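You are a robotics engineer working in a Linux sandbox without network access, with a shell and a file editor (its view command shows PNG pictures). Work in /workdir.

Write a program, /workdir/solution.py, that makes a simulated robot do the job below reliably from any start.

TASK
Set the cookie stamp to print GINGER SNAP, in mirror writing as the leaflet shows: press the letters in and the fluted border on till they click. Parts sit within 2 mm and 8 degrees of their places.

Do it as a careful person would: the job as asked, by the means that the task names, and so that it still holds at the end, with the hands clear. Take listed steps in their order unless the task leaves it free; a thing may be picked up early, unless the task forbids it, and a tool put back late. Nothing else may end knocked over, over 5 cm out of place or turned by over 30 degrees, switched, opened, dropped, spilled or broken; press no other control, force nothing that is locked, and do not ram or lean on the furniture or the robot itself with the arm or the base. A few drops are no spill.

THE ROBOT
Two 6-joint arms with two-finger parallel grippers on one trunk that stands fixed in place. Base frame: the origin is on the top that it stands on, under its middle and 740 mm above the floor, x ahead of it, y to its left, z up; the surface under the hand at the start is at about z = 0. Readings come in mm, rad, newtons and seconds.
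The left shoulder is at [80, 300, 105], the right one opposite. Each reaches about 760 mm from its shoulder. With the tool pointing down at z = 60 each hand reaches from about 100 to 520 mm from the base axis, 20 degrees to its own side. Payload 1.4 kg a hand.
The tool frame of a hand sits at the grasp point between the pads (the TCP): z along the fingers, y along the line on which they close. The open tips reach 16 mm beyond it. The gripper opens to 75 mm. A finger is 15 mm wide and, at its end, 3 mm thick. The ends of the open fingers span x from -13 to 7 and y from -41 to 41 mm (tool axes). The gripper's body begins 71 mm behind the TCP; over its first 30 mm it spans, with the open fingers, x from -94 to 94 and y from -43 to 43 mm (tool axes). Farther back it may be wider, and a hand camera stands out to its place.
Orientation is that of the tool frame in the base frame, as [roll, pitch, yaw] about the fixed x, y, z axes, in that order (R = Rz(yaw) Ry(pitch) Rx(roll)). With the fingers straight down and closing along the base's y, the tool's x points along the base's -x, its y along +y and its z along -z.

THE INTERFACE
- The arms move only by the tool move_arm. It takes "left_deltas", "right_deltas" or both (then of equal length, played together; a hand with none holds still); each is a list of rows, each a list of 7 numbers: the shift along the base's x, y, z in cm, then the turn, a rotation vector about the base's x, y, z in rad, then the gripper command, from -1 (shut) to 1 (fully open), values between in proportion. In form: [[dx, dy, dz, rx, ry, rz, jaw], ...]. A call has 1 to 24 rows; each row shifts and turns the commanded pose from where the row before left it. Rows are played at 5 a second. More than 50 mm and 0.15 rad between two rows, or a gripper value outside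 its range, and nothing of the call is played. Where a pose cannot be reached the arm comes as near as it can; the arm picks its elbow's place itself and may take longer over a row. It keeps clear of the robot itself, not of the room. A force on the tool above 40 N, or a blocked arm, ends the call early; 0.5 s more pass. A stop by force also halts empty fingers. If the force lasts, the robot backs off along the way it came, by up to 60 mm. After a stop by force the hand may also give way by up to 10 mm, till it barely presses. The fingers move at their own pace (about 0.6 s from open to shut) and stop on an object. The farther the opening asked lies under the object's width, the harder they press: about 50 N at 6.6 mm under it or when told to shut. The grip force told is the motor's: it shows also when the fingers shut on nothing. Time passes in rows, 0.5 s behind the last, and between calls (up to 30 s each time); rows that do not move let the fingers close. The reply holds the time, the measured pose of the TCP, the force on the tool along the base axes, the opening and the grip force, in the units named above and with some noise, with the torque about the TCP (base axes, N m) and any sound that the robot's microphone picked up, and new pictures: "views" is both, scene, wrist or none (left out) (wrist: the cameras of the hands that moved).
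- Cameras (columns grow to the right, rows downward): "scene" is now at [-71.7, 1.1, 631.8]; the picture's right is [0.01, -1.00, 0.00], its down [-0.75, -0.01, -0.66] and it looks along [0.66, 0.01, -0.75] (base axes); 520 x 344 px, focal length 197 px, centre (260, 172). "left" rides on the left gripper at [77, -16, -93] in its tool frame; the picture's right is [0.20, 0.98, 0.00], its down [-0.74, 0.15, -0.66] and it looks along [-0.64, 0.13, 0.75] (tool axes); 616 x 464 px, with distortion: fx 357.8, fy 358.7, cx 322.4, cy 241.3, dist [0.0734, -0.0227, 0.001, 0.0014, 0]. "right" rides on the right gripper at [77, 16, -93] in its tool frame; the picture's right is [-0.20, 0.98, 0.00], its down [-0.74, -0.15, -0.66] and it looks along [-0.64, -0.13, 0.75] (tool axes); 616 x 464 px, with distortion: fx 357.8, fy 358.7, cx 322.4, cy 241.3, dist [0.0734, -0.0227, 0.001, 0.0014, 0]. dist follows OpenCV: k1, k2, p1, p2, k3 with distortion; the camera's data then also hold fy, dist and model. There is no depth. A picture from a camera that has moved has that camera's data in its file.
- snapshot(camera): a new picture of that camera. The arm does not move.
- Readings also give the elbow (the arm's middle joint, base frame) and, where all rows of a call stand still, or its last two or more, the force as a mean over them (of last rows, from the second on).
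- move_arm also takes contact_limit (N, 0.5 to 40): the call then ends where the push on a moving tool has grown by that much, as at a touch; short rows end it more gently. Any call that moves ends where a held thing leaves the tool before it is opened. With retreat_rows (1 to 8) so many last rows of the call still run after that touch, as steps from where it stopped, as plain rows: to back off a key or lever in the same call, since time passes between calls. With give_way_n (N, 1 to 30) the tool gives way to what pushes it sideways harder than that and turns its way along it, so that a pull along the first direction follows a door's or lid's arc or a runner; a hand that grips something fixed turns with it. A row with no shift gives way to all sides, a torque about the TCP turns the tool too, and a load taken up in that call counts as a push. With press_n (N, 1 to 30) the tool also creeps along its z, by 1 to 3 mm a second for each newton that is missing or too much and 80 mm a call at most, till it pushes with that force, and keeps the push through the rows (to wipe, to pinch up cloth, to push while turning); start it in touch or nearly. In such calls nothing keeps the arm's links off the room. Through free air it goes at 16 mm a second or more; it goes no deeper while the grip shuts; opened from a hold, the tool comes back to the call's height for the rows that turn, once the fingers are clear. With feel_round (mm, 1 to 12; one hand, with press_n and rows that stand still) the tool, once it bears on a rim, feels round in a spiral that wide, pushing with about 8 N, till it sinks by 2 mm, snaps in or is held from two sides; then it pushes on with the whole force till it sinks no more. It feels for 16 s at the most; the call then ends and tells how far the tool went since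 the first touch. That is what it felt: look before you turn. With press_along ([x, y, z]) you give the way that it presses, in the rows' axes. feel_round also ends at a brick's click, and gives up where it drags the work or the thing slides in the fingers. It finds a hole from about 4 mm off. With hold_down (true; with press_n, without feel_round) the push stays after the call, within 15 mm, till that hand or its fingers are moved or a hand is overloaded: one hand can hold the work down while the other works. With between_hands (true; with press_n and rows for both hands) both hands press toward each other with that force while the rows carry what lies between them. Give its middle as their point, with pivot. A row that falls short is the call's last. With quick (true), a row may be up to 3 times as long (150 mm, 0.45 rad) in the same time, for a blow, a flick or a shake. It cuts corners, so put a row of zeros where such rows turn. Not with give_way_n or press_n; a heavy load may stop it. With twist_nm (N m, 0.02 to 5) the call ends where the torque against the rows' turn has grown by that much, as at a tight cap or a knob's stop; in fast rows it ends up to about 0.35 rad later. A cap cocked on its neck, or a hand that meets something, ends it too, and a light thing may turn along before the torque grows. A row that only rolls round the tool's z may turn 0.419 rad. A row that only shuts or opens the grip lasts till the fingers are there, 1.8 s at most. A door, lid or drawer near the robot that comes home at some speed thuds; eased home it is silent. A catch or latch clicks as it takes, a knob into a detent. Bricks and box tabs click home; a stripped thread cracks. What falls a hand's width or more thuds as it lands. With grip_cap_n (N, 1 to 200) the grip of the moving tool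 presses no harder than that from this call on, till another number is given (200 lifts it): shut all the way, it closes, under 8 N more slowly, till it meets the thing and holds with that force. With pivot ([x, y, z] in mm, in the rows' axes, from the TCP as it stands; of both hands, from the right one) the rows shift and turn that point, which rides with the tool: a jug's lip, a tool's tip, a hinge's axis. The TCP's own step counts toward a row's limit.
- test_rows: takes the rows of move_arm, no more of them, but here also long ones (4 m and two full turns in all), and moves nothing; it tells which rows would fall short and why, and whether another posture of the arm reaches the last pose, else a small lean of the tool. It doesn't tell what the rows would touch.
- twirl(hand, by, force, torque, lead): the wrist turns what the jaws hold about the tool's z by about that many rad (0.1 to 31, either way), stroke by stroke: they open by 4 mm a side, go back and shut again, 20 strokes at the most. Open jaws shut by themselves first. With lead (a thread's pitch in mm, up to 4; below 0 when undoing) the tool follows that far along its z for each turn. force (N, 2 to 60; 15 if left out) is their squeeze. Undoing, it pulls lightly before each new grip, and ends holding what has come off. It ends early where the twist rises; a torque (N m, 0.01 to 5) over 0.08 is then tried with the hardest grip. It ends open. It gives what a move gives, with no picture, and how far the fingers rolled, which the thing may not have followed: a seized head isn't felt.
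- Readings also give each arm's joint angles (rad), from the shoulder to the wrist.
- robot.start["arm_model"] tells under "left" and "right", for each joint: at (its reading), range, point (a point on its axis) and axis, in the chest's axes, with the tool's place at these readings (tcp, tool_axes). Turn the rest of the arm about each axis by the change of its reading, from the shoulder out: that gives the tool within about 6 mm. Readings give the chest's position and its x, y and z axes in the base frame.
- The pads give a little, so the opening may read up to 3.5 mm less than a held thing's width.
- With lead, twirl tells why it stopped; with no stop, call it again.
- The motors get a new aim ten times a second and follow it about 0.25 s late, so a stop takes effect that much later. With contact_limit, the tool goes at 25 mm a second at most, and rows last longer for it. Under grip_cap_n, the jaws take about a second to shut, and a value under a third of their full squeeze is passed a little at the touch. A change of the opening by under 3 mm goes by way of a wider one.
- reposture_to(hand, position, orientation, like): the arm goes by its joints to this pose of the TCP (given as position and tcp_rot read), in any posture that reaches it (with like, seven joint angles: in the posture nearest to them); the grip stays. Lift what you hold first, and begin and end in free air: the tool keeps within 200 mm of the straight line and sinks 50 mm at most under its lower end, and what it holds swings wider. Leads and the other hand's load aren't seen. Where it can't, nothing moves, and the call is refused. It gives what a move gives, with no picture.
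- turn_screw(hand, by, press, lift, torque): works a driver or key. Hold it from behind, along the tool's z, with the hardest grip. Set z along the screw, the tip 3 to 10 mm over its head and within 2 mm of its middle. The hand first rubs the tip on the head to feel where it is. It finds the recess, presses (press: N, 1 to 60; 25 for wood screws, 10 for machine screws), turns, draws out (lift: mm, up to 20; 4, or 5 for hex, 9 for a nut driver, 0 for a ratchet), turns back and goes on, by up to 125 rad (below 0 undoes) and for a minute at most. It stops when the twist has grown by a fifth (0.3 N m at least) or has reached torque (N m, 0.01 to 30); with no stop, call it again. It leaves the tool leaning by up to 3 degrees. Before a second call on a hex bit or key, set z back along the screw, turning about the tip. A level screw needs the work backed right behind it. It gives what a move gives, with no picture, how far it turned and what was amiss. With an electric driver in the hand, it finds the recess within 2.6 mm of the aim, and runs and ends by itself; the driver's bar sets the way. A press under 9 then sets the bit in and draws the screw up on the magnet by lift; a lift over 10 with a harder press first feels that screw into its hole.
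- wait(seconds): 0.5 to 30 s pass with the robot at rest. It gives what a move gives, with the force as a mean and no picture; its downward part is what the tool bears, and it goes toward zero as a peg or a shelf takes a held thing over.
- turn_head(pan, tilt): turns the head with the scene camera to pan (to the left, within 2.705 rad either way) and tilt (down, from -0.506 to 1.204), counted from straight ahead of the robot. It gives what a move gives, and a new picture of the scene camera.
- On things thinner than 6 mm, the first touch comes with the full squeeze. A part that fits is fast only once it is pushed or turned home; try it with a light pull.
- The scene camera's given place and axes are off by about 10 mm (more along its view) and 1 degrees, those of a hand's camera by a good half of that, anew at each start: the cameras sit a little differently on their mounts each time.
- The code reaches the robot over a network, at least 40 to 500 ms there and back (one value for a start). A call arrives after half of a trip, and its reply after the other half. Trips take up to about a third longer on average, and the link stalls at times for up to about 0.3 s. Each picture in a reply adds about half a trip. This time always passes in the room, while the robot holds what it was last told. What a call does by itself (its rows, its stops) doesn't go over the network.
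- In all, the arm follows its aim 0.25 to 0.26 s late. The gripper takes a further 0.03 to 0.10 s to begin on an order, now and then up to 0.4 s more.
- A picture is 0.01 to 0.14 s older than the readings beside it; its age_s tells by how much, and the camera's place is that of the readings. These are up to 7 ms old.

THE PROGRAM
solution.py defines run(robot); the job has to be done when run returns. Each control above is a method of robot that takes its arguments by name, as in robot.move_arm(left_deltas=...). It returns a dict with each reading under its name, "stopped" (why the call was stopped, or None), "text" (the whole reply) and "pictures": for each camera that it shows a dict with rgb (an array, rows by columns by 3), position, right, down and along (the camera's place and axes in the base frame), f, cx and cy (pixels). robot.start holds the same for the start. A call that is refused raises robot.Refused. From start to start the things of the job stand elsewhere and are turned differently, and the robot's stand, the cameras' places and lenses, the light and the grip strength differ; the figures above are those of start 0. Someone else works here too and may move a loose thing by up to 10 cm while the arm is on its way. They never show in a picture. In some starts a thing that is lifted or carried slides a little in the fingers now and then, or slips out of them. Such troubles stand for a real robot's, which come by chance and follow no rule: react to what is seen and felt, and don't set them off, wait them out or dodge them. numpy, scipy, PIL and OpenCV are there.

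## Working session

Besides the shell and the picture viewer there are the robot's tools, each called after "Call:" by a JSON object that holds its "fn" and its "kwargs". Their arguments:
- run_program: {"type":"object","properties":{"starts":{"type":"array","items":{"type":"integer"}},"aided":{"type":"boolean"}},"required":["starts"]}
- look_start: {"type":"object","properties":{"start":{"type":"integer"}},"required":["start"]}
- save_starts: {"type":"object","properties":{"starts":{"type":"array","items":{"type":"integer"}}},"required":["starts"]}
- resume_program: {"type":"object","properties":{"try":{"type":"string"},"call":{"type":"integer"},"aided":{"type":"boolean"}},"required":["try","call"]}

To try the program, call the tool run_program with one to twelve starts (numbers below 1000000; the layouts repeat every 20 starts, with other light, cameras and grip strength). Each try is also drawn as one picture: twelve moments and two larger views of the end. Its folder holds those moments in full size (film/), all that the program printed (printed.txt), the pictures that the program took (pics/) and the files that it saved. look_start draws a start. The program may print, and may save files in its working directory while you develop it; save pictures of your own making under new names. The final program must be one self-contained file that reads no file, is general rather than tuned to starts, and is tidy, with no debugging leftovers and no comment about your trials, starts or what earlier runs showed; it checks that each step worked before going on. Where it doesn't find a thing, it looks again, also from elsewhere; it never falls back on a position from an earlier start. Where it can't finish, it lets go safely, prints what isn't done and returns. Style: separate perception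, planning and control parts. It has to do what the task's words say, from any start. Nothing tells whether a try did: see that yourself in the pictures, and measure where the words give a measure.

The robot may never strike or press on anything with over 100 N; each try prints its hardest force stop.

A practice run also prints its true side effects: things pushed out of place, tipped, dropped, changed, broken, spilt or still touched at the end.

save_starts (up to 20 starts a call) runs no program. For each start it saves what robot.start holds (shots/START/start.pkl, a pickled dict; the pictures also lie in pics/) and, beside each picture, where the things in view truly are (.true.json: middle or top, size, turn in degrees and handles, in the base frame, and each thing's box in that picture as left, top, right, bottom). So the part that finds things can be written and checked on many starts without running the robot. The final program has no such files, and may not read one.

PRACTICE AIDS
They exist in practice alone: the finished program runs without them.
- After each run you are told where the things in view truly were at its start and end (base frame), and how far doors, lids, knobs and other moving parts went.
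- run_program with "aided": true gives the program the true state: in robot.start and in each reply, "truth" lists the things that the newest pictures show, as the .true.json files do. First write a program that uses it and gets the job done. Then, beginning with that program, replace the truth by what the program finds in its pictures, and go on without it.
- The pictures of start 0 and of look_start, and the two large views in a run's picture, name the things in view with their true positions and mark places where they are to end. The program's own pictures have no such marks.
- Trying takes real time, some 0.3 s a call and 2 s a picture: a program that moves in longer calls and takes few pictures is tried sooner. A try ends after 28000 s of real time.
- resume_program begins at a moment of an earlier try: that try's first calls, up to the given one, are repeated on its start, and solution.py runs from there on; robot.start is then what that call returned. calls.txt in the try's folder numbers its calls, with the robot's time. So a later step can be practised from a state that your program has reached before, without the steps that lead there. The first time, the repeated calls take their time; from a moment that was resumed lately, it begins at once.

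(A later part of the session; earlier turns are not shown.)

Call:
{"fn": "run_program", "kwargs": {"starts": [1], "aided": true}}

```text
start 1: the program ran to its end; ended at 42 s after 23 calls; force stops 0; side effects: none; picture: runs/003_start1/film.png
truly, at the start (base frame, mm): cookie stamp block middle [345.0, 40.0, 17.0], turned -90.0 degrees; letter g block middle [299.0, 172.0, 13.0], turned 89.0 degrees; letter i block middle [466.0, -9.0, 13.0], turned -100.0 degrees; letter n block middle [390.0, 395.0, 17.0], turned -140.0 degrees; letter g block middle [170.0, -74.0, 13.0], turned -111.0 degrees; letter e block middle [230.0, 179.0, 13.0], turned -12.0 degrees; letter r block middle [343.0, -364.0, 17.0], turned -50.0 degrees; letter s block middle [352.0, 288.0, 17.0], turned -68.0 degrees; letter n block middle [431.0, -62.0, 13.0], turned -39.0 degrees; letter a block middle [394.0, 206.0, 13.0], turned -86.0 degrees; letter p block middle [394.0, 434.0, 17.0], turned -173.0 degrees; fluted border middle [398.0, -264.0, 18.0], turned -87.0 degrees; border pan middle [333.0, -267.0, 6.0], turned -91.0 degrees; letter pan middle [300.0, 376.0, 6.0], turned -94.0 degrees; cookie stamp leaflet middle [603.0, 54.0, 133.0], turned -90.0 degrees
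truly, at the end (base frame, mm): cookie stamp block middle [345.0, 40.0, 17.0], turned -90.0 degrees; letter g block middle [299.0, 172.0, 13.0], turned 89.0 degrees; letter i block middle [466.0, -9.0, 13.0], turned -100.0 degrees; letter n block middle [390.0, 395.0, 17.0], turned -140.0 degrees; letter g block middle [170.0, -74.0, 13.0], turned -111.0 degrees; letter e block middle [230.0, 179.0, 13.0], turned -12.0 degrees; letter r block middle [343.0, -364.0, 17.0], turned -50.0 degrees; letter s block middle [352.0, 288.0, 17.0], turned -68.0 degrees; letter n block middle [431.0, -62.0, 13.0], turned -39.0 degrees; letter a block middle [394.0, 206.0, 13.0], turned -86.0 degrees; letter p block middle [394.0, 434.0, 17.0], turned -173.0 degrees; fluted border middle [398.0, -264.0, 18.0], turned -87.0 degrees; border pan middle [333.0, -267.0, 6.0], turned -91.0 degrees; letter pan middle [300.0, 376.0, 6.0], turned -94.0 degrees; cookie stamp leaflet middle [603.0, 54.0, 133.0], turned -90.0 degrees
r [  7.4 135.4 -42. ] [-0.4 -1.1  0.8] None [-1.3, -0.6, -0.8] [-0.089, 0.424, 0.0, 1.552, 0.73, 1.422, -0.305] 10.8
left cmd [350 150 200] err [  8.3 135.4 -45.8] [-0.4 -1.1 -0.2] None [0.8, 0.0, 0.2] [0.04, 0.262, 0.0, 1.408, 1.452, 1.564, 0.037] 12.8
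left cmd [323.9  30.9 128.3] err [ 26.6 219.6   5.7] [ -2.6 -22.7   6.6] None [-3.3, 0.5, -0.6] [0.15, 0.374, 0.0, 1.374, 1.518, 1.562, 0.093] 13.8
left cmd [312.6  39.5  68.5] err [ 23.2 219.7   4.5] [ -5.6 -20.7   7.6] None [1.4, -0.3, 0.4] [0.115, -0.131, 0.0, 2.157, 0.74, 1.541, 0.08] 15.6
left cmd [338.9  71.8  68.5] err [ 26.5 219.1   5.2] [-21.7   1.9   7.2] None [-1.3, -0.4, -1.6] [-0.038, 0.176, 0.0, 1.82, 1.169, 1.192, -1.485] 18.6
left cmd [332.4  59.3 128.3] err [ 27.8 216.6   5.2] [-22.4  -1.8   6.4] None [-1.8, -0.2, -1.0] [0.283, 0.19, 0.0, 1.611, 1.382, 1.695, -1.169] 20.4
left cmd [326.3  52.8  75.6] err [ 26.9 219.3   4.2] [-16.6 -13.5   6.8] None [1.5, 0.8, 0.5] [0.133, 0.166, 0.0, 1.812, 1.091, 1.484, -0.621] 22.7
left cmd [350 250 200] err [ 26.  220.3   4. ] [ -1.3 -22.1   6.4] None [-2.0, -1.2, -0.6] [-0.538, 0.227, 0.0, 1.251, 1.326, 1.375, -0.393] 25.1
left cmd [368.6 201.2  53. ] err [ 25.1 218.9   5.7] [ -2.4 -21.8   6.6] None [0.0, 0.7, -0.2] [-0.391, 0.187, 0.0, 1.887, 0.719, 1.408, -0.248] 26.9
left cmd [273.6 167.2  53. ] err [ 28.7 219.1   4.4] [ -2.2 -22.1   7.3] None [1.0, 0.2, -0.2] [-0.403, -0.188, 0.0, 2.269, 0.707, 1.41, -0.246] 28.5
left cmd [204.6 174.2  53. ] err [ 27.5 219.5   4.4] [ -1.6 -22.2   7.3] None [1.3, -0.6, 0.3] [-0.588, -0.438, 0.0, 2.433, 0.819, 1.358, -0.422] 29.9
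left cmd [326.6 283.2  57. ] err [ 27.3 220.    3.1] [ -1.6 -22.2   7.3] None [-1.3, -1.5, -0.9] [-0.656, 0.211, 0.0, 1.848, 0.771, 1.335, -0.49] 31.9
left cmd [368.6 429.2  57. ] err [ 24.8 220.3   4.8] [ -1.4 -22.2   7.3] None [-2.3, -2.7, -0.8] [-0.852, 0.754, 0.0, 1.033, 1.091, 1.283, -0.682] 33.8
left cmd [350 300 200] err [ 27.6 219.7   2.1] [ -2.3 -22.3   6.4] None [-1.0, -0.3, -1.3] [-0.658, 0.368, 0.0, 1.072, 1.398, 1.321, -0.506] 35.8
right cmd [ 378.7 -251.4  112.3] err [ 16.5 -36.3  12.4] [  0.5 -24.7   0.1] None [-3.0, 0.5, -0.6] [0.028, 0.517, 0.0, 1.194, 1.524, 1.56, 0.024] 36.8
right cmd [ 353.4 -255.3   67.5] err [ 13.  -34.9  11.3] [  0.9 -23.3   0.1] None [1.6, 0.3, 1.0] [0.026, -0.056, 0.0, 2.073, 0.717, 1.566, 0.024] 38.6
right cmd [ 389.3 -308.6   67.5] err [ 16.6 -34.5  14. ] [24.1  0.3 -0.9] None [-2.2, 1.0, -0.7] [-0.201, 0.347, 0.0, 1.576, 1.309, 1.161, -1.773] 42.0
```

```bash
cd /workdir; ls -R runs/003_start1 | head -80; cat runs/003_start1/printed.txt | cut -c1-300 | head -70; cat runs/003_start1/calls.txt | cut -c1-200
```

```text
runs/003_start1:
calls.txt
film
film.png
log.pkl
pics
printed.txt
solution.py

runs/003_start1/film:
00_0s.png
01_1s.png
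02_1s.png
03_7s.png
04_13s.png
05_19s.png
06_19s.png
07_25s.png
08_32s.png
09_39s.png
10_39s.png
11_42s.png

runs/003_start1/pics:
000_left.json
000_left.png
000_right.json
000_right.png
000_scene.json
000_scene.png
001_left.json
001_left.png
001_scene.json
001_scene.png
002_left.json
002_left.png
003_left.json
003_left.png
004_left.json
004_left.png
005_left.json
005_left.png
007_left.json
007_left.png
008_left.json
008_left.png
011_left.json
011_left.png
012_left.json
012_left.png
013_left.json
013_left.png
015_left.json
015_left.png
016_left.json
016_left.png
019_left.json
019_left.png
020_left.json
020_left.png
021_left.json
021_left.png
022_left.json
022_left.png
024_left.json
024_left.png
026_right.json
026_right.png
027_right.json
027_right.png
029_right.json
029_right.png
[{'name': 'cookie stamp block', 'centre': [345.0, 40.0, 17.0], 'size': [160.0, 100.0, 34.0], 'yaw': -90.0, 'tilt': 0, 'foot_top_z': [0.0, 34.0]}, {'name': 'letter g block', 'centre': [299.0, 172.0, 13.0], 'size': [16.0, 20.0, 26.0], 'yaw': 89.0, 'tilt': 0, 'foot_top_z': [0.0, 26.0]}, {'name': 'lette
left cmd [380 250 200] err [ 11.4  26.6 -42.9] [-0.4 -0.6 -0.1] None [-0.4, 1.1, -1.7] [0.059, 0.415, 0.0, 1.19, 1.524, 1.564, 0.056] 1.0
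clock: 1.0
left_position: [391.4, 276.6, 157.1]
left_tcp_rot: [-3.134, 0.011, 3.14]
left_contact_force: [-0.4, 1.1, -1.7]
left_ft_torque: [-0.02, -0.01, -0.02]
left_grip_width: 74.8
left_gripper_force: 0.1
left_joint angles: [0.059, 0.415, 0.0, 1.19, 1.524, 1.564, 0.056]
left_elbow: [186.3, 293.7, 349.7]
left hand out of reach, approached as far as the arm can: row 2 (row 2: joint 4 at its end (1 is at the shoulder); short by 22.0 mm and 0.017 rad)
right_position: [399.9, -296.3, 130.7]
right_tcp_rot: [3.131, 0.009, 3.133]
right_contact_force: [-0.1, 0.5, -0.7]
right_ft_torque: [0.0, 0.02, 0.03]
right_grip_width: 74.9
right_gripper_force: 0.0
right_joint angles: [0.005, 0.435, 0.0, 1.271, 1.429, 1.56, 0.014]
right_elbow: [192.5, -297.6, 344.2]
left joints allow a turn about the tool's z of: [2.094, -2.094]
chest position: [0.1, 0.0, 104.9]
chest axes: [[1.0, 0.0, 0.0], [0.0, 1.0, 0.0], [0.0, 0.0, 1.0]]
head pan, tilt: [0.019, 1.019]
dict_keys(['stopped', 'text', 'clock', 'left_position', 'left_tcp_rot', 'left_contact_force', 'left_ft_torque', 'left_grip_width', 'left_gripper_force', 'left_joint angles', 'left_elbow', 'left hand out of reach, approached as far as the arm can', 'right_position', 'right_tcp_rot', 'right_contact_fo
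left cmd [492.5 192.5 220.1] err [  7.5  26.8 -40.4] [-0.3 -0.1  0.9] None [-2.8, -0.1, -1.1] [0.175, 0.494, 0.0, 1.002, 1.208, 1.536, -0.065] 2.8
left cmd [492.5  62.5 220.1] err [ 11.1  24.4 -40.8] [-1.  -1.1 -0.4] None [-2.7, 2.0, -2.0] [0.457, 0.763, 0.0, 0.56, 1.363, 1.642, 0.173] 4.7
left cmd [492.5 -67.5 220.1] err [ 12.6 131.5 -40.4] [-1.6 -1.9 -0.7] None [0.1, 0.9, 0.0] [0.499, 0.895, 0.0, 0.309, 1.468, 1.66, 0.208] 5.5
left cmd [492.5 -67.5 110.1] err [  6.1 134.9 -46.6] [-0.3  0.2 -0.3] None [3.1, -0.7, 1.4] [0.499, 0.672, 0.0, 1.185, 0.859, 1.663, 0.215] 7.1
left cmd [492.5  62.5 110.1] err [  6.3 134.7 -45.4] [-0.3  0.1  0.8] None [2.1, -0.7, 1.6] [0.227, 0.471, 0.0, 1.496, 0.74, 1.559, -0.017] 8.9
left cmd [492.5 192.5 110.1] err [  7.4 135.4 -42. ] [-0.4 -1.1  0.8] None [-1.3, -0.6, -0.8] [-0.089, 0.424, 0.0, 1.552, 0.73, 1.422, -0.305] 10.8
left cmd [350 150 200] err [  8.3 135.4 -45.8] [-0.4 -1.1 -0.2] None [0.8, 0.0, 0.2] [0.04, 0.262, 0.0, 1.408, 1.452, 1.564, 0.037] 12.8
left cmd [323.9  30.9 128.3] err [ 26.6 219.6   5.7] [ -2.6 -22.7   6.6] None [-3.3, 0.5, -0.6] [0.15, 0.374, 0.0, 1.374, 1.518, 1.562, 0.093] 13.8
left cmd [312.6  39.5  68.5] err [ 23.2 219.7   4.5] [ -5.6 -20.7   7.6] None [1.4, -0.3, 0.4] [0.115, -0.131, 0.0, 2.157, 0.74, 1.541, 0.08] 15.6
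left cmd [338.9  71.8  68.5] err [ 26.5 219.1   5.2] [-21.7   1.9   7.2] None [-1.3, -0.4, -1.6] [-0.038, 0.176, 0.0, 1.82, 1.169, 1.192, -1.485] 18.6
left cmd [332.4  59.3 128.3] err [ 27.8 216.6   5.2] [-22.4  -1.8   6.4] None [-1.8, -0.2, -1.0] [0.283, 0.19, 0.0, 1.611, 1.382, 1.695, -1.169] 20.4
left cmd [326.3  52.8  75.6] err [ 26.9 219.3   4.2] [-16.6 -13.5   6.8] None [1.5, 0.8, 0.5] [0.133, 0.166, 0.0, 1.812, 1.091, 1.484, -0.621] 22.7
left cmd [350 250 200] err [ 26.  220.3   4. ] [ -1.3 -22.1   6.4] None [-2.0, -1.2, -0.6] [-0.538, 0.227, 0.0, 1.251, 1.326, 1.375, -0.393] 25.1
left cmd [368.6 201.2  53. ] err [ 25.1 218.9   5.7] [ -2.4 -21.8   6.6] None [0.0, 0.7, -0.2] [-0.391, 0.187, 0.0, 1.887, 0.719, 1.408, -0.248] 26.9
left cmd [273.6 167.2  53. ] err [ 28.7 219.1   4.4] [ -2.2 -22.1   7.3] None [1.0, 0.2, -0.2] [-0.403, -0.188, 0.0, 2.269, 0.707, 1.41, -0.246] 28.5
left cmd [204.6 174.2  53. ] err [ 27.5 219.5   4.4] [ -1.6 -22.2   7.3] None [1.3, -0.6, 0.3] [-0.588, -0.438, 0.0, 2.433, 0.819, 1.358, -0.422] 29.9
left cmd [326.6 283.2  57. ] err [ 27.3 220.    3.1] [ -1.6 -22.2   7.3] None [-1.3, -1.5, -0.9] [-0.656, 0.211, 0.0, 1.848, 0.771, 1.335, -0.49] 31.9
left cmd [368.6 429.2  57. ] err [ 24.8 220.3   4.8] [ -1.4 -22.2   7.3] None [-2.3, -2.7, -0.8] [-0.852, 0.754, 0.0, 1.033, 1.091, 1.283, -0.682] 33.8
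left cmd [350 300 200] err [ 27.6 219.7   2.1] [ -2.3 -22.3   6.4] None [-1.0, -0.3, -1.3] [-0.658, 0.368, 0.0, 1.072, 1.398, 1.321, -0.506] 35.8
right cmd [ 378.7 -251.4  112.3] err [ 16.5 -36.3  12.4] [  0.5 -24.7   0.1] None [-3.0, 0.5, -0.6] [0.028, 0.517, 0.0, 1.194, 1.524, 1.56, 0.024] 36.8
right cmd [ 353.4 -255.3   67.5] err [ 13.  -34.9  11.3] [  0.9 -23.3   0.1] None [1.6, 0.3, 1.0] [0.026, -0.056, 0.0, 2.073, 0.717, 1.566, 0.024] 38.6
right cmd [ 389.3 -308.6   67.5] err [ 16.6 -34.5  14. ] [24.1  0.3 -0.9] None [-2.2, 1.0, -0.7] [-0.201, 0.347, 0.0, 1.576, 1.309, 1.161, -1.773] 42.0
1 1.0 s move_arm
2 2.8 s move_arm
3 4.7 s move_arm
4 5.5 s move_arm
5 7.1 s move_arm
6 8.9 s move_arm
7 10.8 s move_arm
8 12.8 s move_arm
9 13.8 s move_arm
10 15.6 s move_arm
11 18.6 s move_arm
12 20.4 s move_arm
13 22.7 s move_arm
14 25.1 s move_arm
15 26.9 s move_arm
16 28.5 s move_arm
17 29.9 s move_arm
18 31.9 s move_arm
19 33.8 s move_arm
20 35.8 s move_arm
21 36.8 s move_arm
22 38.6 s move_arm
23 42.0 s move_arm
```

View /workdir/runs/003_start1/film.png

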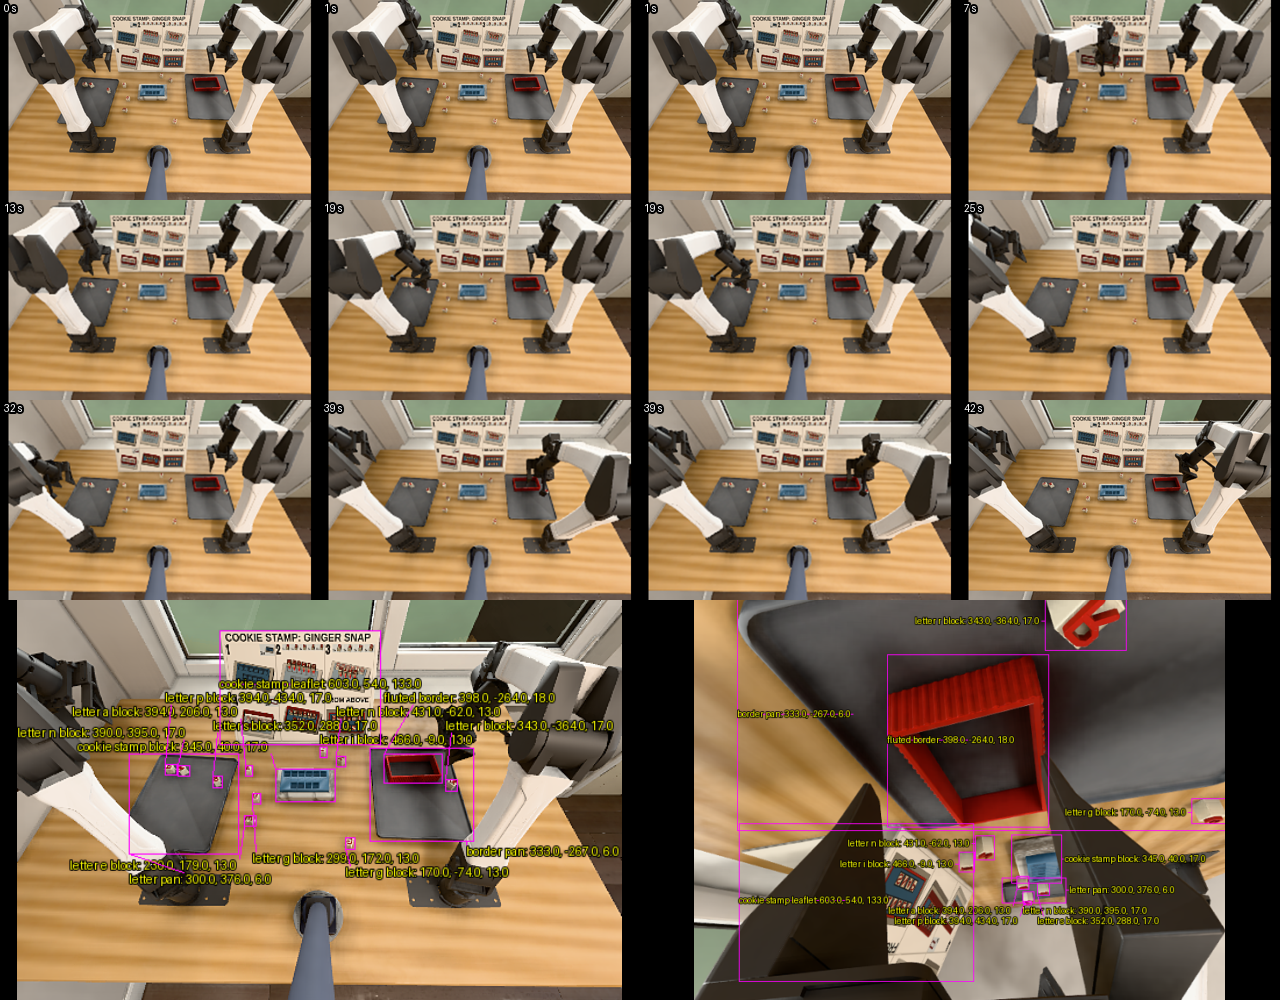

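```bash
cd /workdir; cat > sheet.py <<'EOF'
import sys,cv2,numpy as np,glob,os
def sheet(files,out,cols=3,scale=1.0,rot=False):
    ims=[]
    for f in files:
        im=cv2.imread(f) if isinstance(f,str) else f
        if rot: im=im[::-1,::-1].copy()
        if scale!=1: im=cv2.resize(im,None,fx=scale,fy=scale,interpolation=cv2.INTER_AREA if scale<1 else cv2.INTER_CUBIC)
        if isinstance(f,str): cv2.putText(im,os.path.basename(f)[:-4],(4,16),0,0.55,(0,255,0),2)
        ims.append(im)
    h=max(i.shape[0] for i in ims);w=max(i.shape[1] for i in ims)
    rows=(len(ims)+cols-1)//cols
    g=np.zeros((rows*h,cols*w,3),np.uint8)
    for k,im in enumerate(ims): g[k//cols*h:k//cols*h+im.shape[0],k%cols*w:k%cols*w+im.shape[1]]=im
    cv2.imwrite(out,g)
if __name__=='__main__':
    out=sys.argv[1];cols=int(sys.argv[2]);scale=float(sys.argv[3]);rot=sys.argv[4]=='r'
    sheet(sys.argv[5:],out,cols,scale,rot)
EOF
P=runs/003_start1/pics; python3 sheet.py tmp/a.png 3 1 r $P/002_left.png $P/003_left.png $P/004_left.png $P/005_left.png $P/007_left.png $P/008_left.png $P/011_left.png $P/026_right.png $P/027_right.png
```

```text
(no output)
```

View /workdir/tmp/a.png

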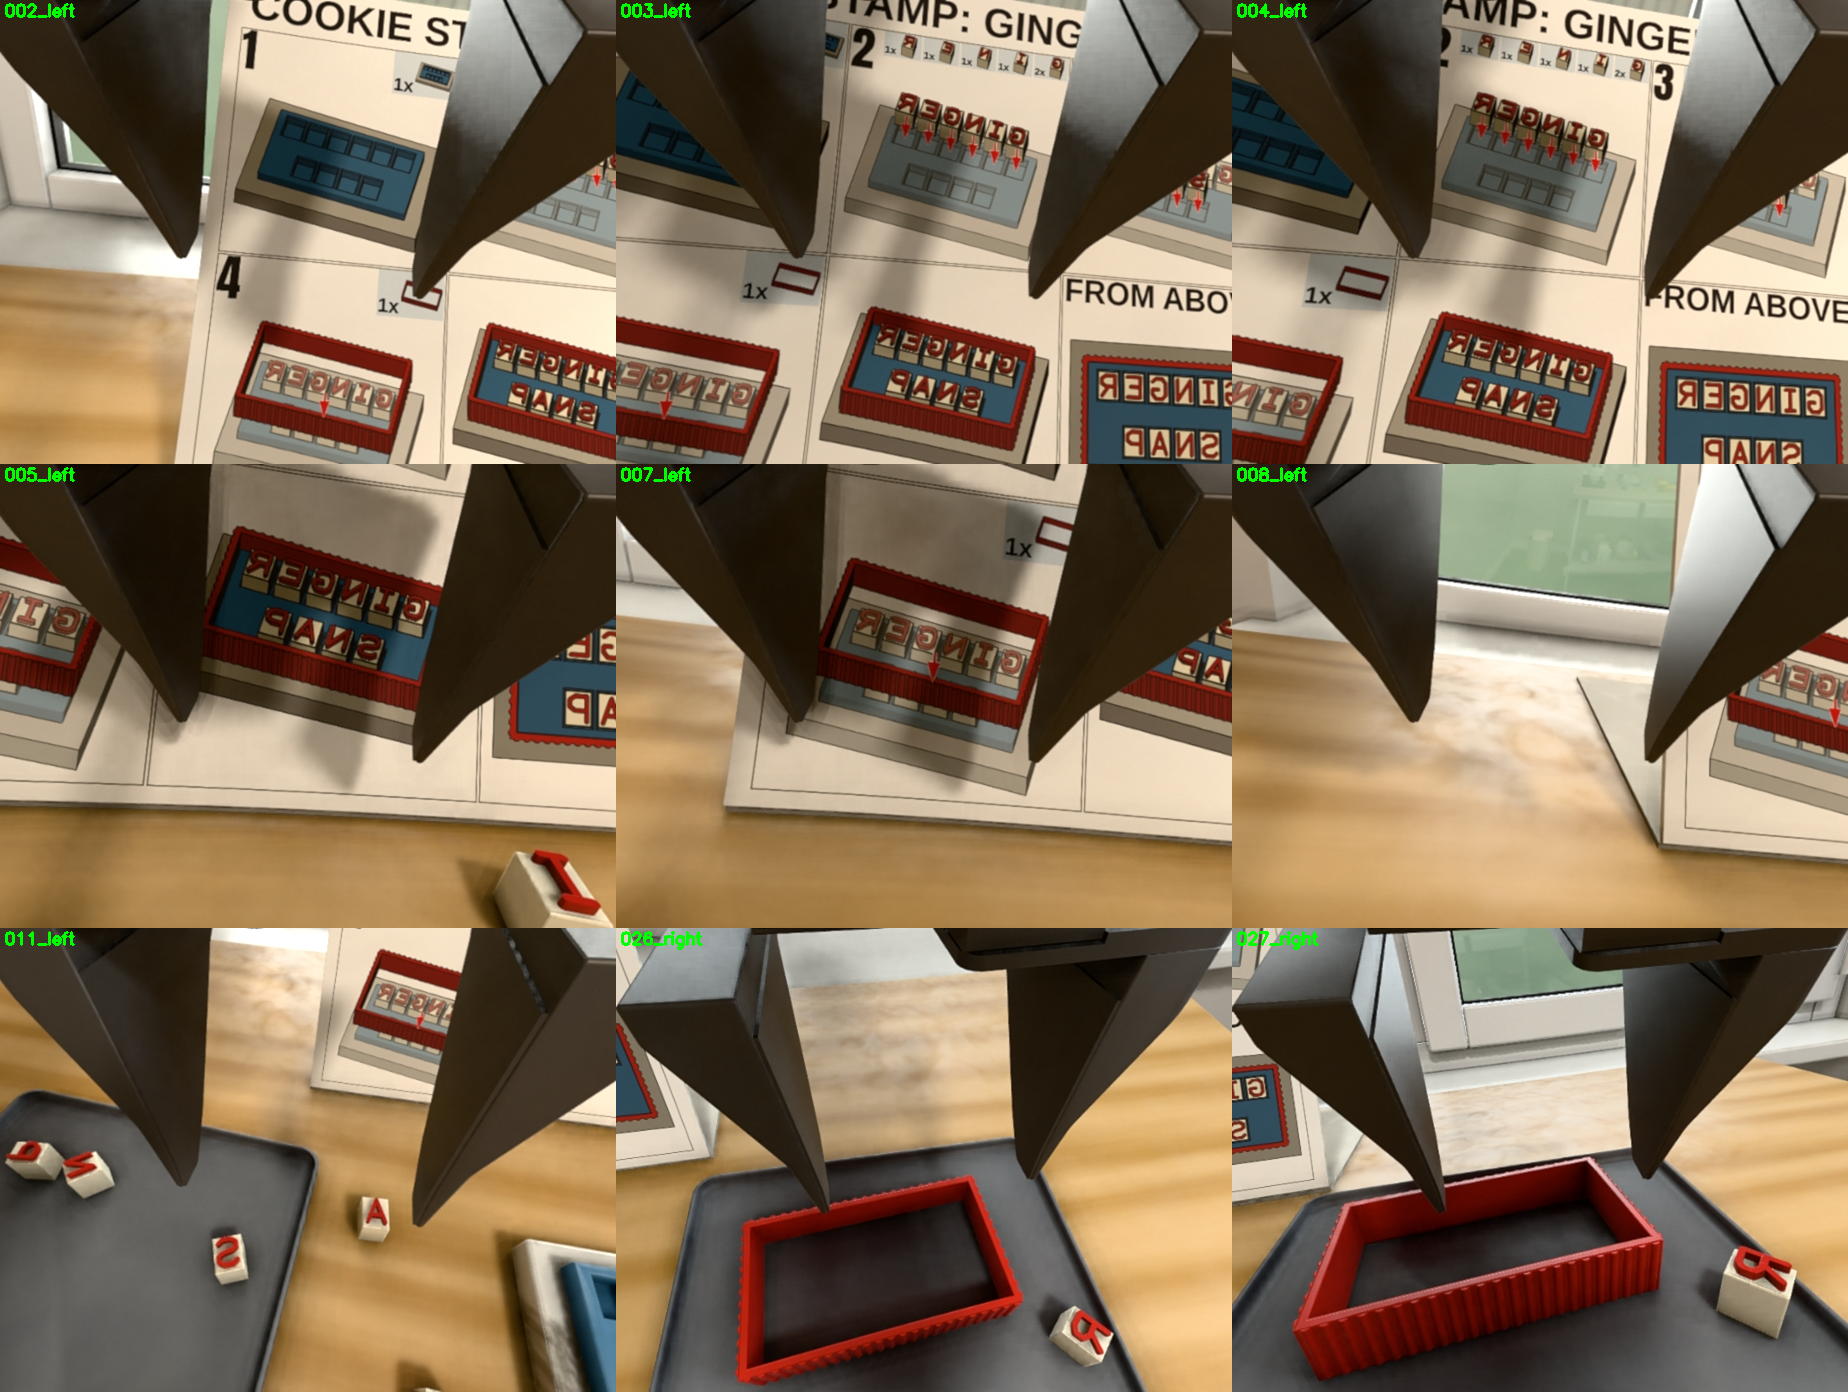

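```bash
cd /workdir; cat > kin.py <<'EOF'
import numpy as np
from scipy.spatial.transform import Rotation as Rot
def rpy(a): return Rot.from_euler('xyz', a).as_matrix()
def rotv(w):
    w=np.asarray(w,float); t=np.sqrt(w@w)
    K=np.array([[0,-w[2],w[1]],[w[2],0,-w[0]],[-w[1],w[0],0]])
    if t<1e-9: return np.eye(3)+K
    return np.eye(3)+np.sin(t)/t*K+(1-np.cos(t))/t**2*K@K
def logR(R): return Rot.from_matrix(R).as_rotvec()
def Rz(d): return rotv([0,0,np.radians(d)])
def Ry(d): return rotv([0,np.radians(d),0])
def Rx(d): return rotv([np.radians(d),0,0])
DOWN = np.diag([-1., 1, -1])
J=[0,1,3,4,5,6]
class Kin:
    def __init__(s,start,h):
        m=start['arm_model'][h]; c=np.array(start['chest position'])
        s.at=np.array(m['at'])[J]; s.rng=np.array(m['range'])[J]
        s.pt=np.array(m['point'])[J]+c; s.ax=np.array(m['axis'])[J]; s.ax/=np.linalg.norm(s.ax,axis=1)[:,None]
        s.tcp=np.array(m['tcp'])+c; u,_,v=np.linalg.svd(np.array(m['tool_axes']).T); s.R0=u@v
    def fk(s,q,jac=False):
        R=np.eye(3);t=np.zeros(3);P=[];A=[]
        for i in range(6):
            P.append(R@s.pt[i]+t);A.append(R@s.ax[i])
            Ri=rotv(s.ax[i]*(q[i]-s.at[i])); t=t+R@(s.pt[i]-Ri@s.pt[i]); R=R@Ri
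        p=R@s.tcp+t
        if not jac: return p,R@s.R0
        P=np.array(P);A=np.array(A)
        return p,R@s.R0,np.vstack([np.cross(A,p-P).T,A.T]),P
    def ik(s,p,R,q0=None):
        q=np.array(s.at if q0 is None else q0,float)
        for _ in range(40):
            pc,Rc,Jm,_P=s.fk(q,True)
            e=np.r_[p-pc,200*logR(R@Rc.T)]; Jm[3:]*=200
            if np.abs(e).max()<.01: break
            d=np.linalg.solve(Jm.T@Jm+25*np.eye(6),Jm.T@e); q+=d*min(1,.4/np.abs(d).max())
        margin=np.minimum(q-s.rng[:,0],s.rng[:,1]-q)
        return q,(margin.min() if np.abs(e).max()<.5 else -9)
EOF
python3 -c "
from kin import *
import pickle
st=pickle.load(open('shots/1/start.pkl','rb'))
L=pickle.load(open('runs/003_start1/log.pkl','rb'))
K={h:Kin(st,h) for h in ['left','right']}
for h,p,R,o in L:
    q=np.array(o[h+'_joint angles'])[J]; pp,RR=K[h].fk(q)
    print(np.round(pp-o[h+'_position'],1),np.round(np.degrees(logR(RR@rpy(o[h+'_tcp_rot']).T)),2))
k=K['left']
for yaw in [0,90,-90]:
  print('yaw',yaw)
  for r in range(100,620,40):
    print(r,' '.join('%5.2f'%k.ik(np.array([60+r,300,z]),Rz(yaw)@DOWN)[1] for z in [15,40,60,80,100,120,140,160,180,200]))
print(L[-1][3]['truth'][:2])
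"
```

```text
[0.4 0.1 0.2] [ 0.   -0.07 -0.08]
[-0.2 -0.1 -0.4] [ 0.03  0.06 -0.12]
[ 0.  -0.3 -0.2] [-0.1  -0.01 -0.08]
[-0.  -0.   0.4] [ 0.07 -0.08  0.06]
[ 0.3  0.2 -0.3] [-0.01  0.01  0.05]
[-0.3  0.2 -0.2] [0.1  0.05 0.03]
[ 0.3 -0.4  0.4] [-0.03 -0.1  -0.06]
[ 0.3 -0.2  0.1] [ 0.   -0.02  0.03]
[ 0.4 -0.1 -0.4] [ 0.06 -0.08  0.06]
[0.6 0.3 0.4] [-0.04 -0.11  0.01]
[-0.2 -0.1  0.2] [-0.01 -0.03  0.02]
[ 0.3 -0.   0.1] [-0.02 -0.11  0.08]
[-0.1 -0.2 -0.3] [-0.01  0.05 -0.01]
[0.6 0.  0.3] [ 0.03 -0.1  -0.11]
[ 0.3 -0.2  0.1] [-0.06 -0.03 -0.15]
[ 0.3 -0.5 -0.2] [ 0.02  0.02 -0.03]
[ 0.2 -0.  -0. ] [ 0.06 -0.05  0.06]
[ 0.2 -0.6  0.2] [-0.02 -0.04 -0.06]
[ 0.2  0.2 -0.2] [ 0.02 -0.03  0.13]
[-0.2 -0.4 -0.3] [-0.1   0.02  0.01]
[-0.  -0.  -0.2] [-0.    0.04  0.02]
[0.5 0.1 0.1] [-0.02 -0.02  0.07]
[-0.3 -0.   0. ] [-0.11  0.06 -0.06]
yaw 0
100  0.45  0.44  0.35  0.27  0.19  0.11  0.04 -0.04 -0.11 -0.18
140  0.56  0.52  0.43  0.34  0.26  0.18  0.10  0.03 -0.05 -0.13
180  0.67  0.56  0.47  0.38  0.30  0.22  0.14  0.06 -0.01 -0.09
220  0.67  0.56  0.48  0.40  0.32  0.24  0.16  0.08  0.00 -0.08
260  0.65  0.55  0.47  0.39  0.31  0.23  0.15  0.07 -0.01 -0.10
300  0.60  0.51  0.43  0.36  0.28  0.20  0.12  0.04 -0.05 -0.14
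340  0.54  0.45  0.37  0.30  0.22  0.14  0.06 -0.03 -0.13 -0.24
380  0.45  0.36  0.29  0.21  0.13  0.04 -0.06 -0.17 -0.33 -9.00
420  0.32  0.23  0.15  0.06 -0.04 -0.19 -9.00 -9.00 -9.00 -9.00
460  0.10 -0.06 -9.00 -9.00 -9.00 -9.00 -9.00 -9.00 -9.00 -9.00
500 -9.00 -9.00 -9.00 -9.00 -9.00 -9.00 -9.00 -9.00 -9.00 -9.00
540 -9.00 -9.00 -9.00 -9.00 -9.00 -9.00 -9.00 -9.00 -9.00 -9.00
580 -9.00 -9.00 -9.00 -9.00 -9.00 -9.00 -9.00 -9.00 -9.00 -9.00
yaw 90
100  0.36  0.34  0.25  0.17  0.10  0.03 -0.04 -0.11 -0.18 -0.25
140  0.45  0.45  0.36  0.27  0.19  0.12  0.04 -0.03 -0.11 -0.18
180  0.57  0.52  0.43  0.34  0.26  0.18  0.10  0.03 -0.05 -0.12
220  0.67  0.56  0.47  0.38  0.30  0.22  0.14  0.06 -0.01 -0.09
260  0.66  0.56  0.48  0.40  0.32  0.24  0.16  0.08  0.00 -0.08
300  0.63  0.55  0.47  0.39  0.31  0.23  0.15  0.07 -0.01 -0.10
340  0.60  0.51  0.43  0.36  0.28  0.20  0.12  0.04 -0.05 -0.14
380  0.54  0.45  0.38  0.30  0.22  0.14  0.06 -0.03 -0.13 -0.24
420  0.45  0.36  0.29  0.21  0.13  0.04 -0.05 -0.16 -0.31 -9.00
460  0.33  0.24  0.16  0.07 -0.03 -0.16 -9.00 -9.00 -9.00 -9.00
500  0.12 -0.02 -9.00 -9.00 -9.00 -9.00 -9.00 -9.00 -9.00 -9.00
540 -9.00 -9.00 -9.00 -9.00 -9.00 -9.00 -9.00 -9.00 -9.00 -9.00
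580 -9.00 -9.00 -9.00 -9.00 -9.00 -9.00 -9.00 -9.00 -9.00 -9.00
yaw -90
100  0.36  0.34  0.26  0.18  0.10  0.03 -0.04 -0.11 -0.18 -0.25
140  0.45  0.45  0.36  0.27  0.19  0.12  0.04 -0.03 -0.10 -0.18
180  0.57  0.52  0.43  0.34  0.26  0.18  0.10  0.03 -0.05 -0.12
220  0.67  0.56  0.47  0.38  0.30  0.22  0.14  0.06 -0.01 -0.09
260  0.66  0.56  0.48  0.40  0.32  0.24  0.16  0.08  0.00 -0.08
300  0.63  0.55  0.47  0.39  0.31  0.23  0.15  0.07 -0.01 -0.10
340  0.60  0.51  0.43  0.36  0.28  0.20  0.12  0.04 -0.05 -0.14
380  0.54  0.45  0.38  0.30  0.22  0.14  0.06 -0.03 -0.13 -0.24
420  0.45  0.36  0.29  0.21  0.13  0.04 -0.05 -0.16 -0.31 -9.00
460  0.33  0.24  0.16  0.07 -0.03 -0.17 -9.00 -9.00 -9.00 -9.00
500  0.12 -0.02 -9.00 -9.00 -9.00 -9.00 -9.00 -9.00 -9.00 -9.00
540 -9.00 -9.00 -9.00 -9.00 -9.00 -9.00 -9.00 -9.00 -9.00 -9.00
580 -9.00 -9.00 -9.00 -9.00 -9.00 -9.00 -9.00 -9.00 -9.00 -9.00
[{'name': 'cookie stamp block', 'centre': [345.0, 40.0, 17.0], 'size': [160.0, 100.0, 34.0], 'yaw': -90.0, 'tilt': 0, 'foot_top_z': [0.0, 34.0]}, {'name': 'letter g block', 'centre': [299.0, 172.0, 13.0], 'size': [16.0, 20.0, 26.0], 'yaw': 89.0, 'tilt': 0, 'foot_top_z': [0.0, 26.0]}]
```

```bash
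cd /workdir; cat kin.py > dev_base.py; cat >> dev_base.py <<'EOF'
import pickle, time
CAM = {'left': np.array([77, -16, -93.]), 'right': np.array([77, 16, -93.])}
ALONG = {'left': np.array([-.64, .13, .75]), 'right': np.array([-.64, -.13, .75])}
LOG = []
class Arm:
    def __init__(s, robot, h):
        s.r, s.h = robot, h; s.k = Kin(robot.start, h); s.o = robot.start; s.jaw = 1
    @property
    def p(s): return np.array(s.o[s.h + '_position'])
    @property
    def R(s): return rpy(s.o[s.h + '_tcp_rot'])
    @property
    def q(s): return np.array(s.o[s.h + '_joint angles'])[J]
    def rows(s, rows, views='none', tag='', **kw):
        while rows:
            k = dict(kw)
            if len(rows) <= 24 and views != 'none': k['views'] = views
            o = s.r.move_arm(**{s.h + '_deltas': [[float(x) for x in r] for r in rows[:24]]}, **k); rows = rows[24:]
        s.o = o
        extra = {k: v for k, v in o.items() if not (k.startswith('left_') or k.startswith('right_') or k in ('text','pictures','truth','clock','chest position','chest axes','head pan, tilt','stopped') or 'allow a turn' in k)}
        print(len(LOG), tag, s.h, s.p, np.round(np.degrees(logR(s.R@DOWN.T)),1), 'F', o[s.h + '_contact_force'], 'w', o[s.h+'_grip_width'], o[s.h+'_gripper_force'], 't', o['clock'], o['stopped'], extra)
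        LOG.append((s.h, tag, o))
        return o
    def go(s, p, R, views='none', step=40, tag='', **kw):
        q, m = s.k.ik(np.array(p, float), R, s.q)
        if m < .02: print('unreachable', p, m, tag); return None
        d = np.array(p, float) - s.p; w = logR(R @ s.R.T)
        n = int(max(1, np.ceil(np.linalg.norm(d) / step), np.ceil(np.linalg.norm(w) / .14)))
        return s.rows([list(d / n / 10) + list(w / n) + [s.jaw]] * n + [[0] * 6 + [s.jaw]] * 2, views, tag + ' ->%s' % np.round(p, 1), **kw)
    def look(s, target, dist, R, tag=''):
        c = np.array(target) - dist * (R @ ALONG[s.h])
        return s.go(c - R @ CAM[s.h], R, 'wrist', tag=tag)
    def grip(s, mm, views='none', **kw):
        s.jaw = mm / 37.5 - 1
        return s.rows([[0] * 6 + [s.jaw]] * 3, views, 'grip %g' % mm, **kw)
def things(o):
    T = {}
    for t in o['truth']:
        n = t['name'].replace('letter ', '').replace(' block', '').replace('cookie ', '')
        T[n + '2' if n in T else n] = t
    return T
EOF
cat dev_base.py > solution.py; cat >> solution.py <<'EOF'
def run(robot):
    T = things(robot.start)
    L, Rr = Arm(robot, 'left'), Arm(robot, 'right')
    st = np.array(T['stamp']['centre']) + [0, 0, 17]
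    L.go([330, 200, 130], DOWN)
    for i in range(3): L.rows([[0]*6+[1]]*2, tag='still')
    L.look(st, 170, Rz(-10) @ Ry(10) @ DOWN, 'st')
    L.look(st, 170, Rz(-45) @ Ry(10) @ DOWN, 'st')
    L.look(st, 180, Rz(-90) @ DOWN, 'st')
    L.look(st, 170, Rz(-120) @ Ry(20) @ DOWN, 'st')
    L.look(st, 170, Rz(-130) @ Ry(40) @ DOWN, 'st')
    L.go([330, 200, 120], Rz(-50) @ DOWN)
    L.look(st-[30,0,10], 160, Rz(-10) @ Ry(-20) @ DOWN, 'st')
    L.go([330, 200, 120], DOWN)
    for n in ['a', 'g', 'e', 's', 'p']:
        c = np.array(T[n]['centre']) + [0, 0, 13]
        L.look(c, 165, DOWN, n)
    L.go([250, 380, 100], DOWN, 'wrist')
    for w in [50, 30, 20, 0]: L.grip(w, 'wrist')
    for i in range(8): L.rows([[.05,0,0,0,0,0,-1]]+[[0]*6+[-1]]*2, tag='x+.5')
    for i in range(8): L.rows([[-.05,0,0,0,0,0,-1]]+[[0]*6+[-1]]*2, tag='x-.5')
    for i in range(8): L.rows([[0,.05,0,0,0,0,-1]]+[[0]*6+[-1]]*2, tag='y+.5')
    for i in range(8): L.rows([[0,-.05,0,0,0,0,-1]]+[[0]*6+[-1]]*2, tag='y-.5')
    pickle.dump(LOG, open('log.pkl', 'wb'))
EOF
```

```text
(no output)
```

Call:
{"fn": "run_program", "kwargs": {"starts": [1], "aided": true}}

```text
start 1: the program ran to its end; ended at 76 s after 54 calls; force stops 0; side effects: none; picture: runs/004_start1/film.png
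truly, at the start (base frame, mm): cookie stamp block middle [345.0, 40.0, 17.0], turned -90.0 degrees; letter g block middle [299.0, 172.0, 13.0], turned 89.0 degrees; letter i block middle [466.0, -9.0, 13.0], turned -100.0 degrees; letter n block middle [390.0, 395.0, 17.0], turned -140.0 degrees; letter g block middle [170.0, -74.0, 13.0], turned -111.0 degrees; letter e block middle [230.0, 179.0, 13.0], turned -12.0 degrees; letter r block middle [343.0, -364.0, 17.0], turned -50.0 degrees; letter s block middle [352.0, 288.0, 17.0], turned -68.0 degrees; letter n block middle [431.0, -62.0, 13.0], turned -39.0 degrees; letter a block middle [394.0, 206.0, 13.0], turned -86.0 degrees; letter p block middle [394.0, 434.0, 17.0], turned -173.0 degrees; fluted border middle [398.0, -264.0, 18.0], turned -87.0 degrees; border pan middle [333.0, -267.0, 6.0], turned -91.0 degrees; letter pan middle [300.0, 376.0, 6.0], turned -94.0 degrees; cookie stamp leaflet middle [603.0, 54.0, 133.0], turned -90.0 degrees
truly, at the end (base frame, mm): cookie stamp block middle [345.0, 40.0, 17.0], turned -90.0 degrees; letter g block middle [299.0, 172.0, 13.0], turned 89.0 degrees; letter i block middle [466.0, -9.0, 13.0], turned -100.0 degrees; letter n block middle [390.0, 395.0, 17.0], turned -140.0 degrees; letter g block middle [170.0, -74.0, 13.0], turned -111.0 degrees; letter e block middle [230.0, 179.0, 13.0], turned -12.0 degrees; letter r block middle [343.0, -364.0, 17.0], turned -50.0 degrees; letter s block middle [352.0, 288.0, 17.0], turned -68.0 degrees; letter n block middle [431.0, -62.0, 13.0], turned -39.0 degrees; letter a block middle [394.0, 206.0, 13.0], turned -86.0 degrees; letter p block middle [394.0, 434.0, 17.0], turned -173.0 degrees; fluted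 border middle [398.0, -264.0, 18.0], turned -87.0 degrees; letter pan middle [300.0, 376.0, 6.0], turned -94.0 degrees; border pan middle [333.0, -267.0, 6.0], turned -91.0 degrees; cookie stamp leaflet middle [603.0, 54.0, 133.0], turned -90.0 degrees
0.0 44.2 t 44.8 None {}
28 x+.5 left [253.4 379.4  98. ] [ 0.1  0.1 -0.9] F [-2.6, 0.7, -0.9] w 0.0 44.3 t 46.0 None {}
29 x+.5 left [254.5 379.7  98.8] [ 0.1 -0.  -0.9] F [-1.7, -0.1, -1.0] w 0.0 44.3 t 47.1 None {}
30 x-.5 left [254.5 379.7  98.8] [ 0.1 -0.  -0.9] F [0.3, 0.1, -0.4] w 0.0 44.5 t 48.3 None {}
31 x-.5 left [254.1 379.5  98.4] [ 0.1 -0.  -0.9] F [1.4, -0.2, 0.8] w 0.0 44.8 t 49.5 None {}
32 x-.5 left [254.  379.4  98.4] [ 0.1 -0.  -0.9] F [2.1, 0.2, 0.7] w 0.0 44.8 t 50.7 None {}
33 x-.5 left [253.  379.6  98.5] [ 0.1 -0.  -0.8] F [2.0, 0.6, 0.2] w 0.0 44.6 t 51.9 None {}
34 x-.5 left [252.9 379.6  98.5] [ 0.1 -0.  -0.8] F [2.1, 0.1, 1.0] w 0.0 44.6 t 53.1 None {}
35 x-.5 left [251.3 379.   98.2] [ 0.1  0.1 -0.7] F [1.8, 1.2, 0.5] w 0.0 44.8 t 54.2 None {}
36 x-.5 left [251.3 379.   98.2] [ 0.1  0.1 -0.7] F [0.9, -0.6, 0.4] w 0.0 44.2 t 55.4 None {}
37 x-.5 left [250.3 378.9  98.1] [-0.   0.1 -0.7] F [2.1, 0.2, 0.5] w 0.0 44.2 t 56.6 None {}
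38 y+.5 left [250.2 379.3  98.2] [-0.   0.1 -0.6] F [0.2, 0.6, -0.1] w 0.0 44.2 t 57.8 None {}
39 y+.5 left [250.2 379.6  98.3] [ 0.1  0.1 -0.6] F [-0.1, -0.2, -0.7] w 0.0 44.9 t 59.0 None {}
40 y+.5 left [250.  380.5  98.1] [ 0.1  0.1 -0.3] F [0.0, -0.9, -1.0] w 0.0 45.1 t 60.2 None {}
41 y+.5 left [250.  380.5  98.2] [ 0.1  0.1 -0.3] F [-0.2, -0.4, -0.5] w 0.0 44.1 t 61.4 None {}
42 y+.5 left [250.5 380.7  98.8] [ 0.1 -0.  -0.3] F [-0.9, -0.5, -0.7] w 0.0 44.7 t 62.5 None {}
43 y+.5 left [250.6 381.6  99.9] [-0.   0.2 -0.1] F [-1.5, -0.2, -1.0] w 0.0 44.8 t 63.7 None {}
44 y+.5 left [250.6 382.   99.7] [-0.1  0.3  0. ] F [-1.0, -1.2, -1.6] w 0.0 44.4 t 64.9 None {}
45 y+.5 left [250.5 382.6  99.5] [-0.1  0.3  0.1] F [0.0, 0.2, 0.1] w 0.0 44.5 t 66.1 None {}
46 y-.5 left [250.5 382.6  99.5] [-0.1  0.3  0.1] F [-0.3, -0.1, -0.5] w 0.0 44.4 t 67.3 None {}
47 y-.5 left [250.4 382.6  99.5] [-0.1  0.3  0.1] F [0.0, -1.0, 0.9] w 0.0 44.4 t 68.5 None {}
48 y-.5 left [250.  381.9  98.9] [-0.1  0.4 -0. ] F [0.2, -0.6, 0.3] w 0.0 44.1 t 69.6 None {}
49 y-.5 left [249.8 381.6  98.7] [-0.1  0.5 -0.1] F [1.3, 0.5, -0.6] w 0.0 44.7 t 70.8 None {}
50 y-.5 left [249.7 381.6  98.7] [-0.1  0.5 -0.1] F [0.6, 0.8, 0.2] w 0.0 44.4 t 72.0 None {}
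51 y-.5 left [249.9 380.8  99. ] [-0.1  0.5 -0.3] F [0.8, 0.6, 0.4] w 0.0 44.2 t 73.2 None {}
52 y-.5 left [250.  380.2  98.8] [-0.1  0.5 -0.4] F [0.8, 0.2, 0.2] w 0.0 44.0 t 74.4 None {}
53 y-.5 left [250.  380.2  98.8] [-0.1  0.5 -0.4] F [2.3, 1.5, 1.0] w 0.0 44.3 t 75.6 None {}
```

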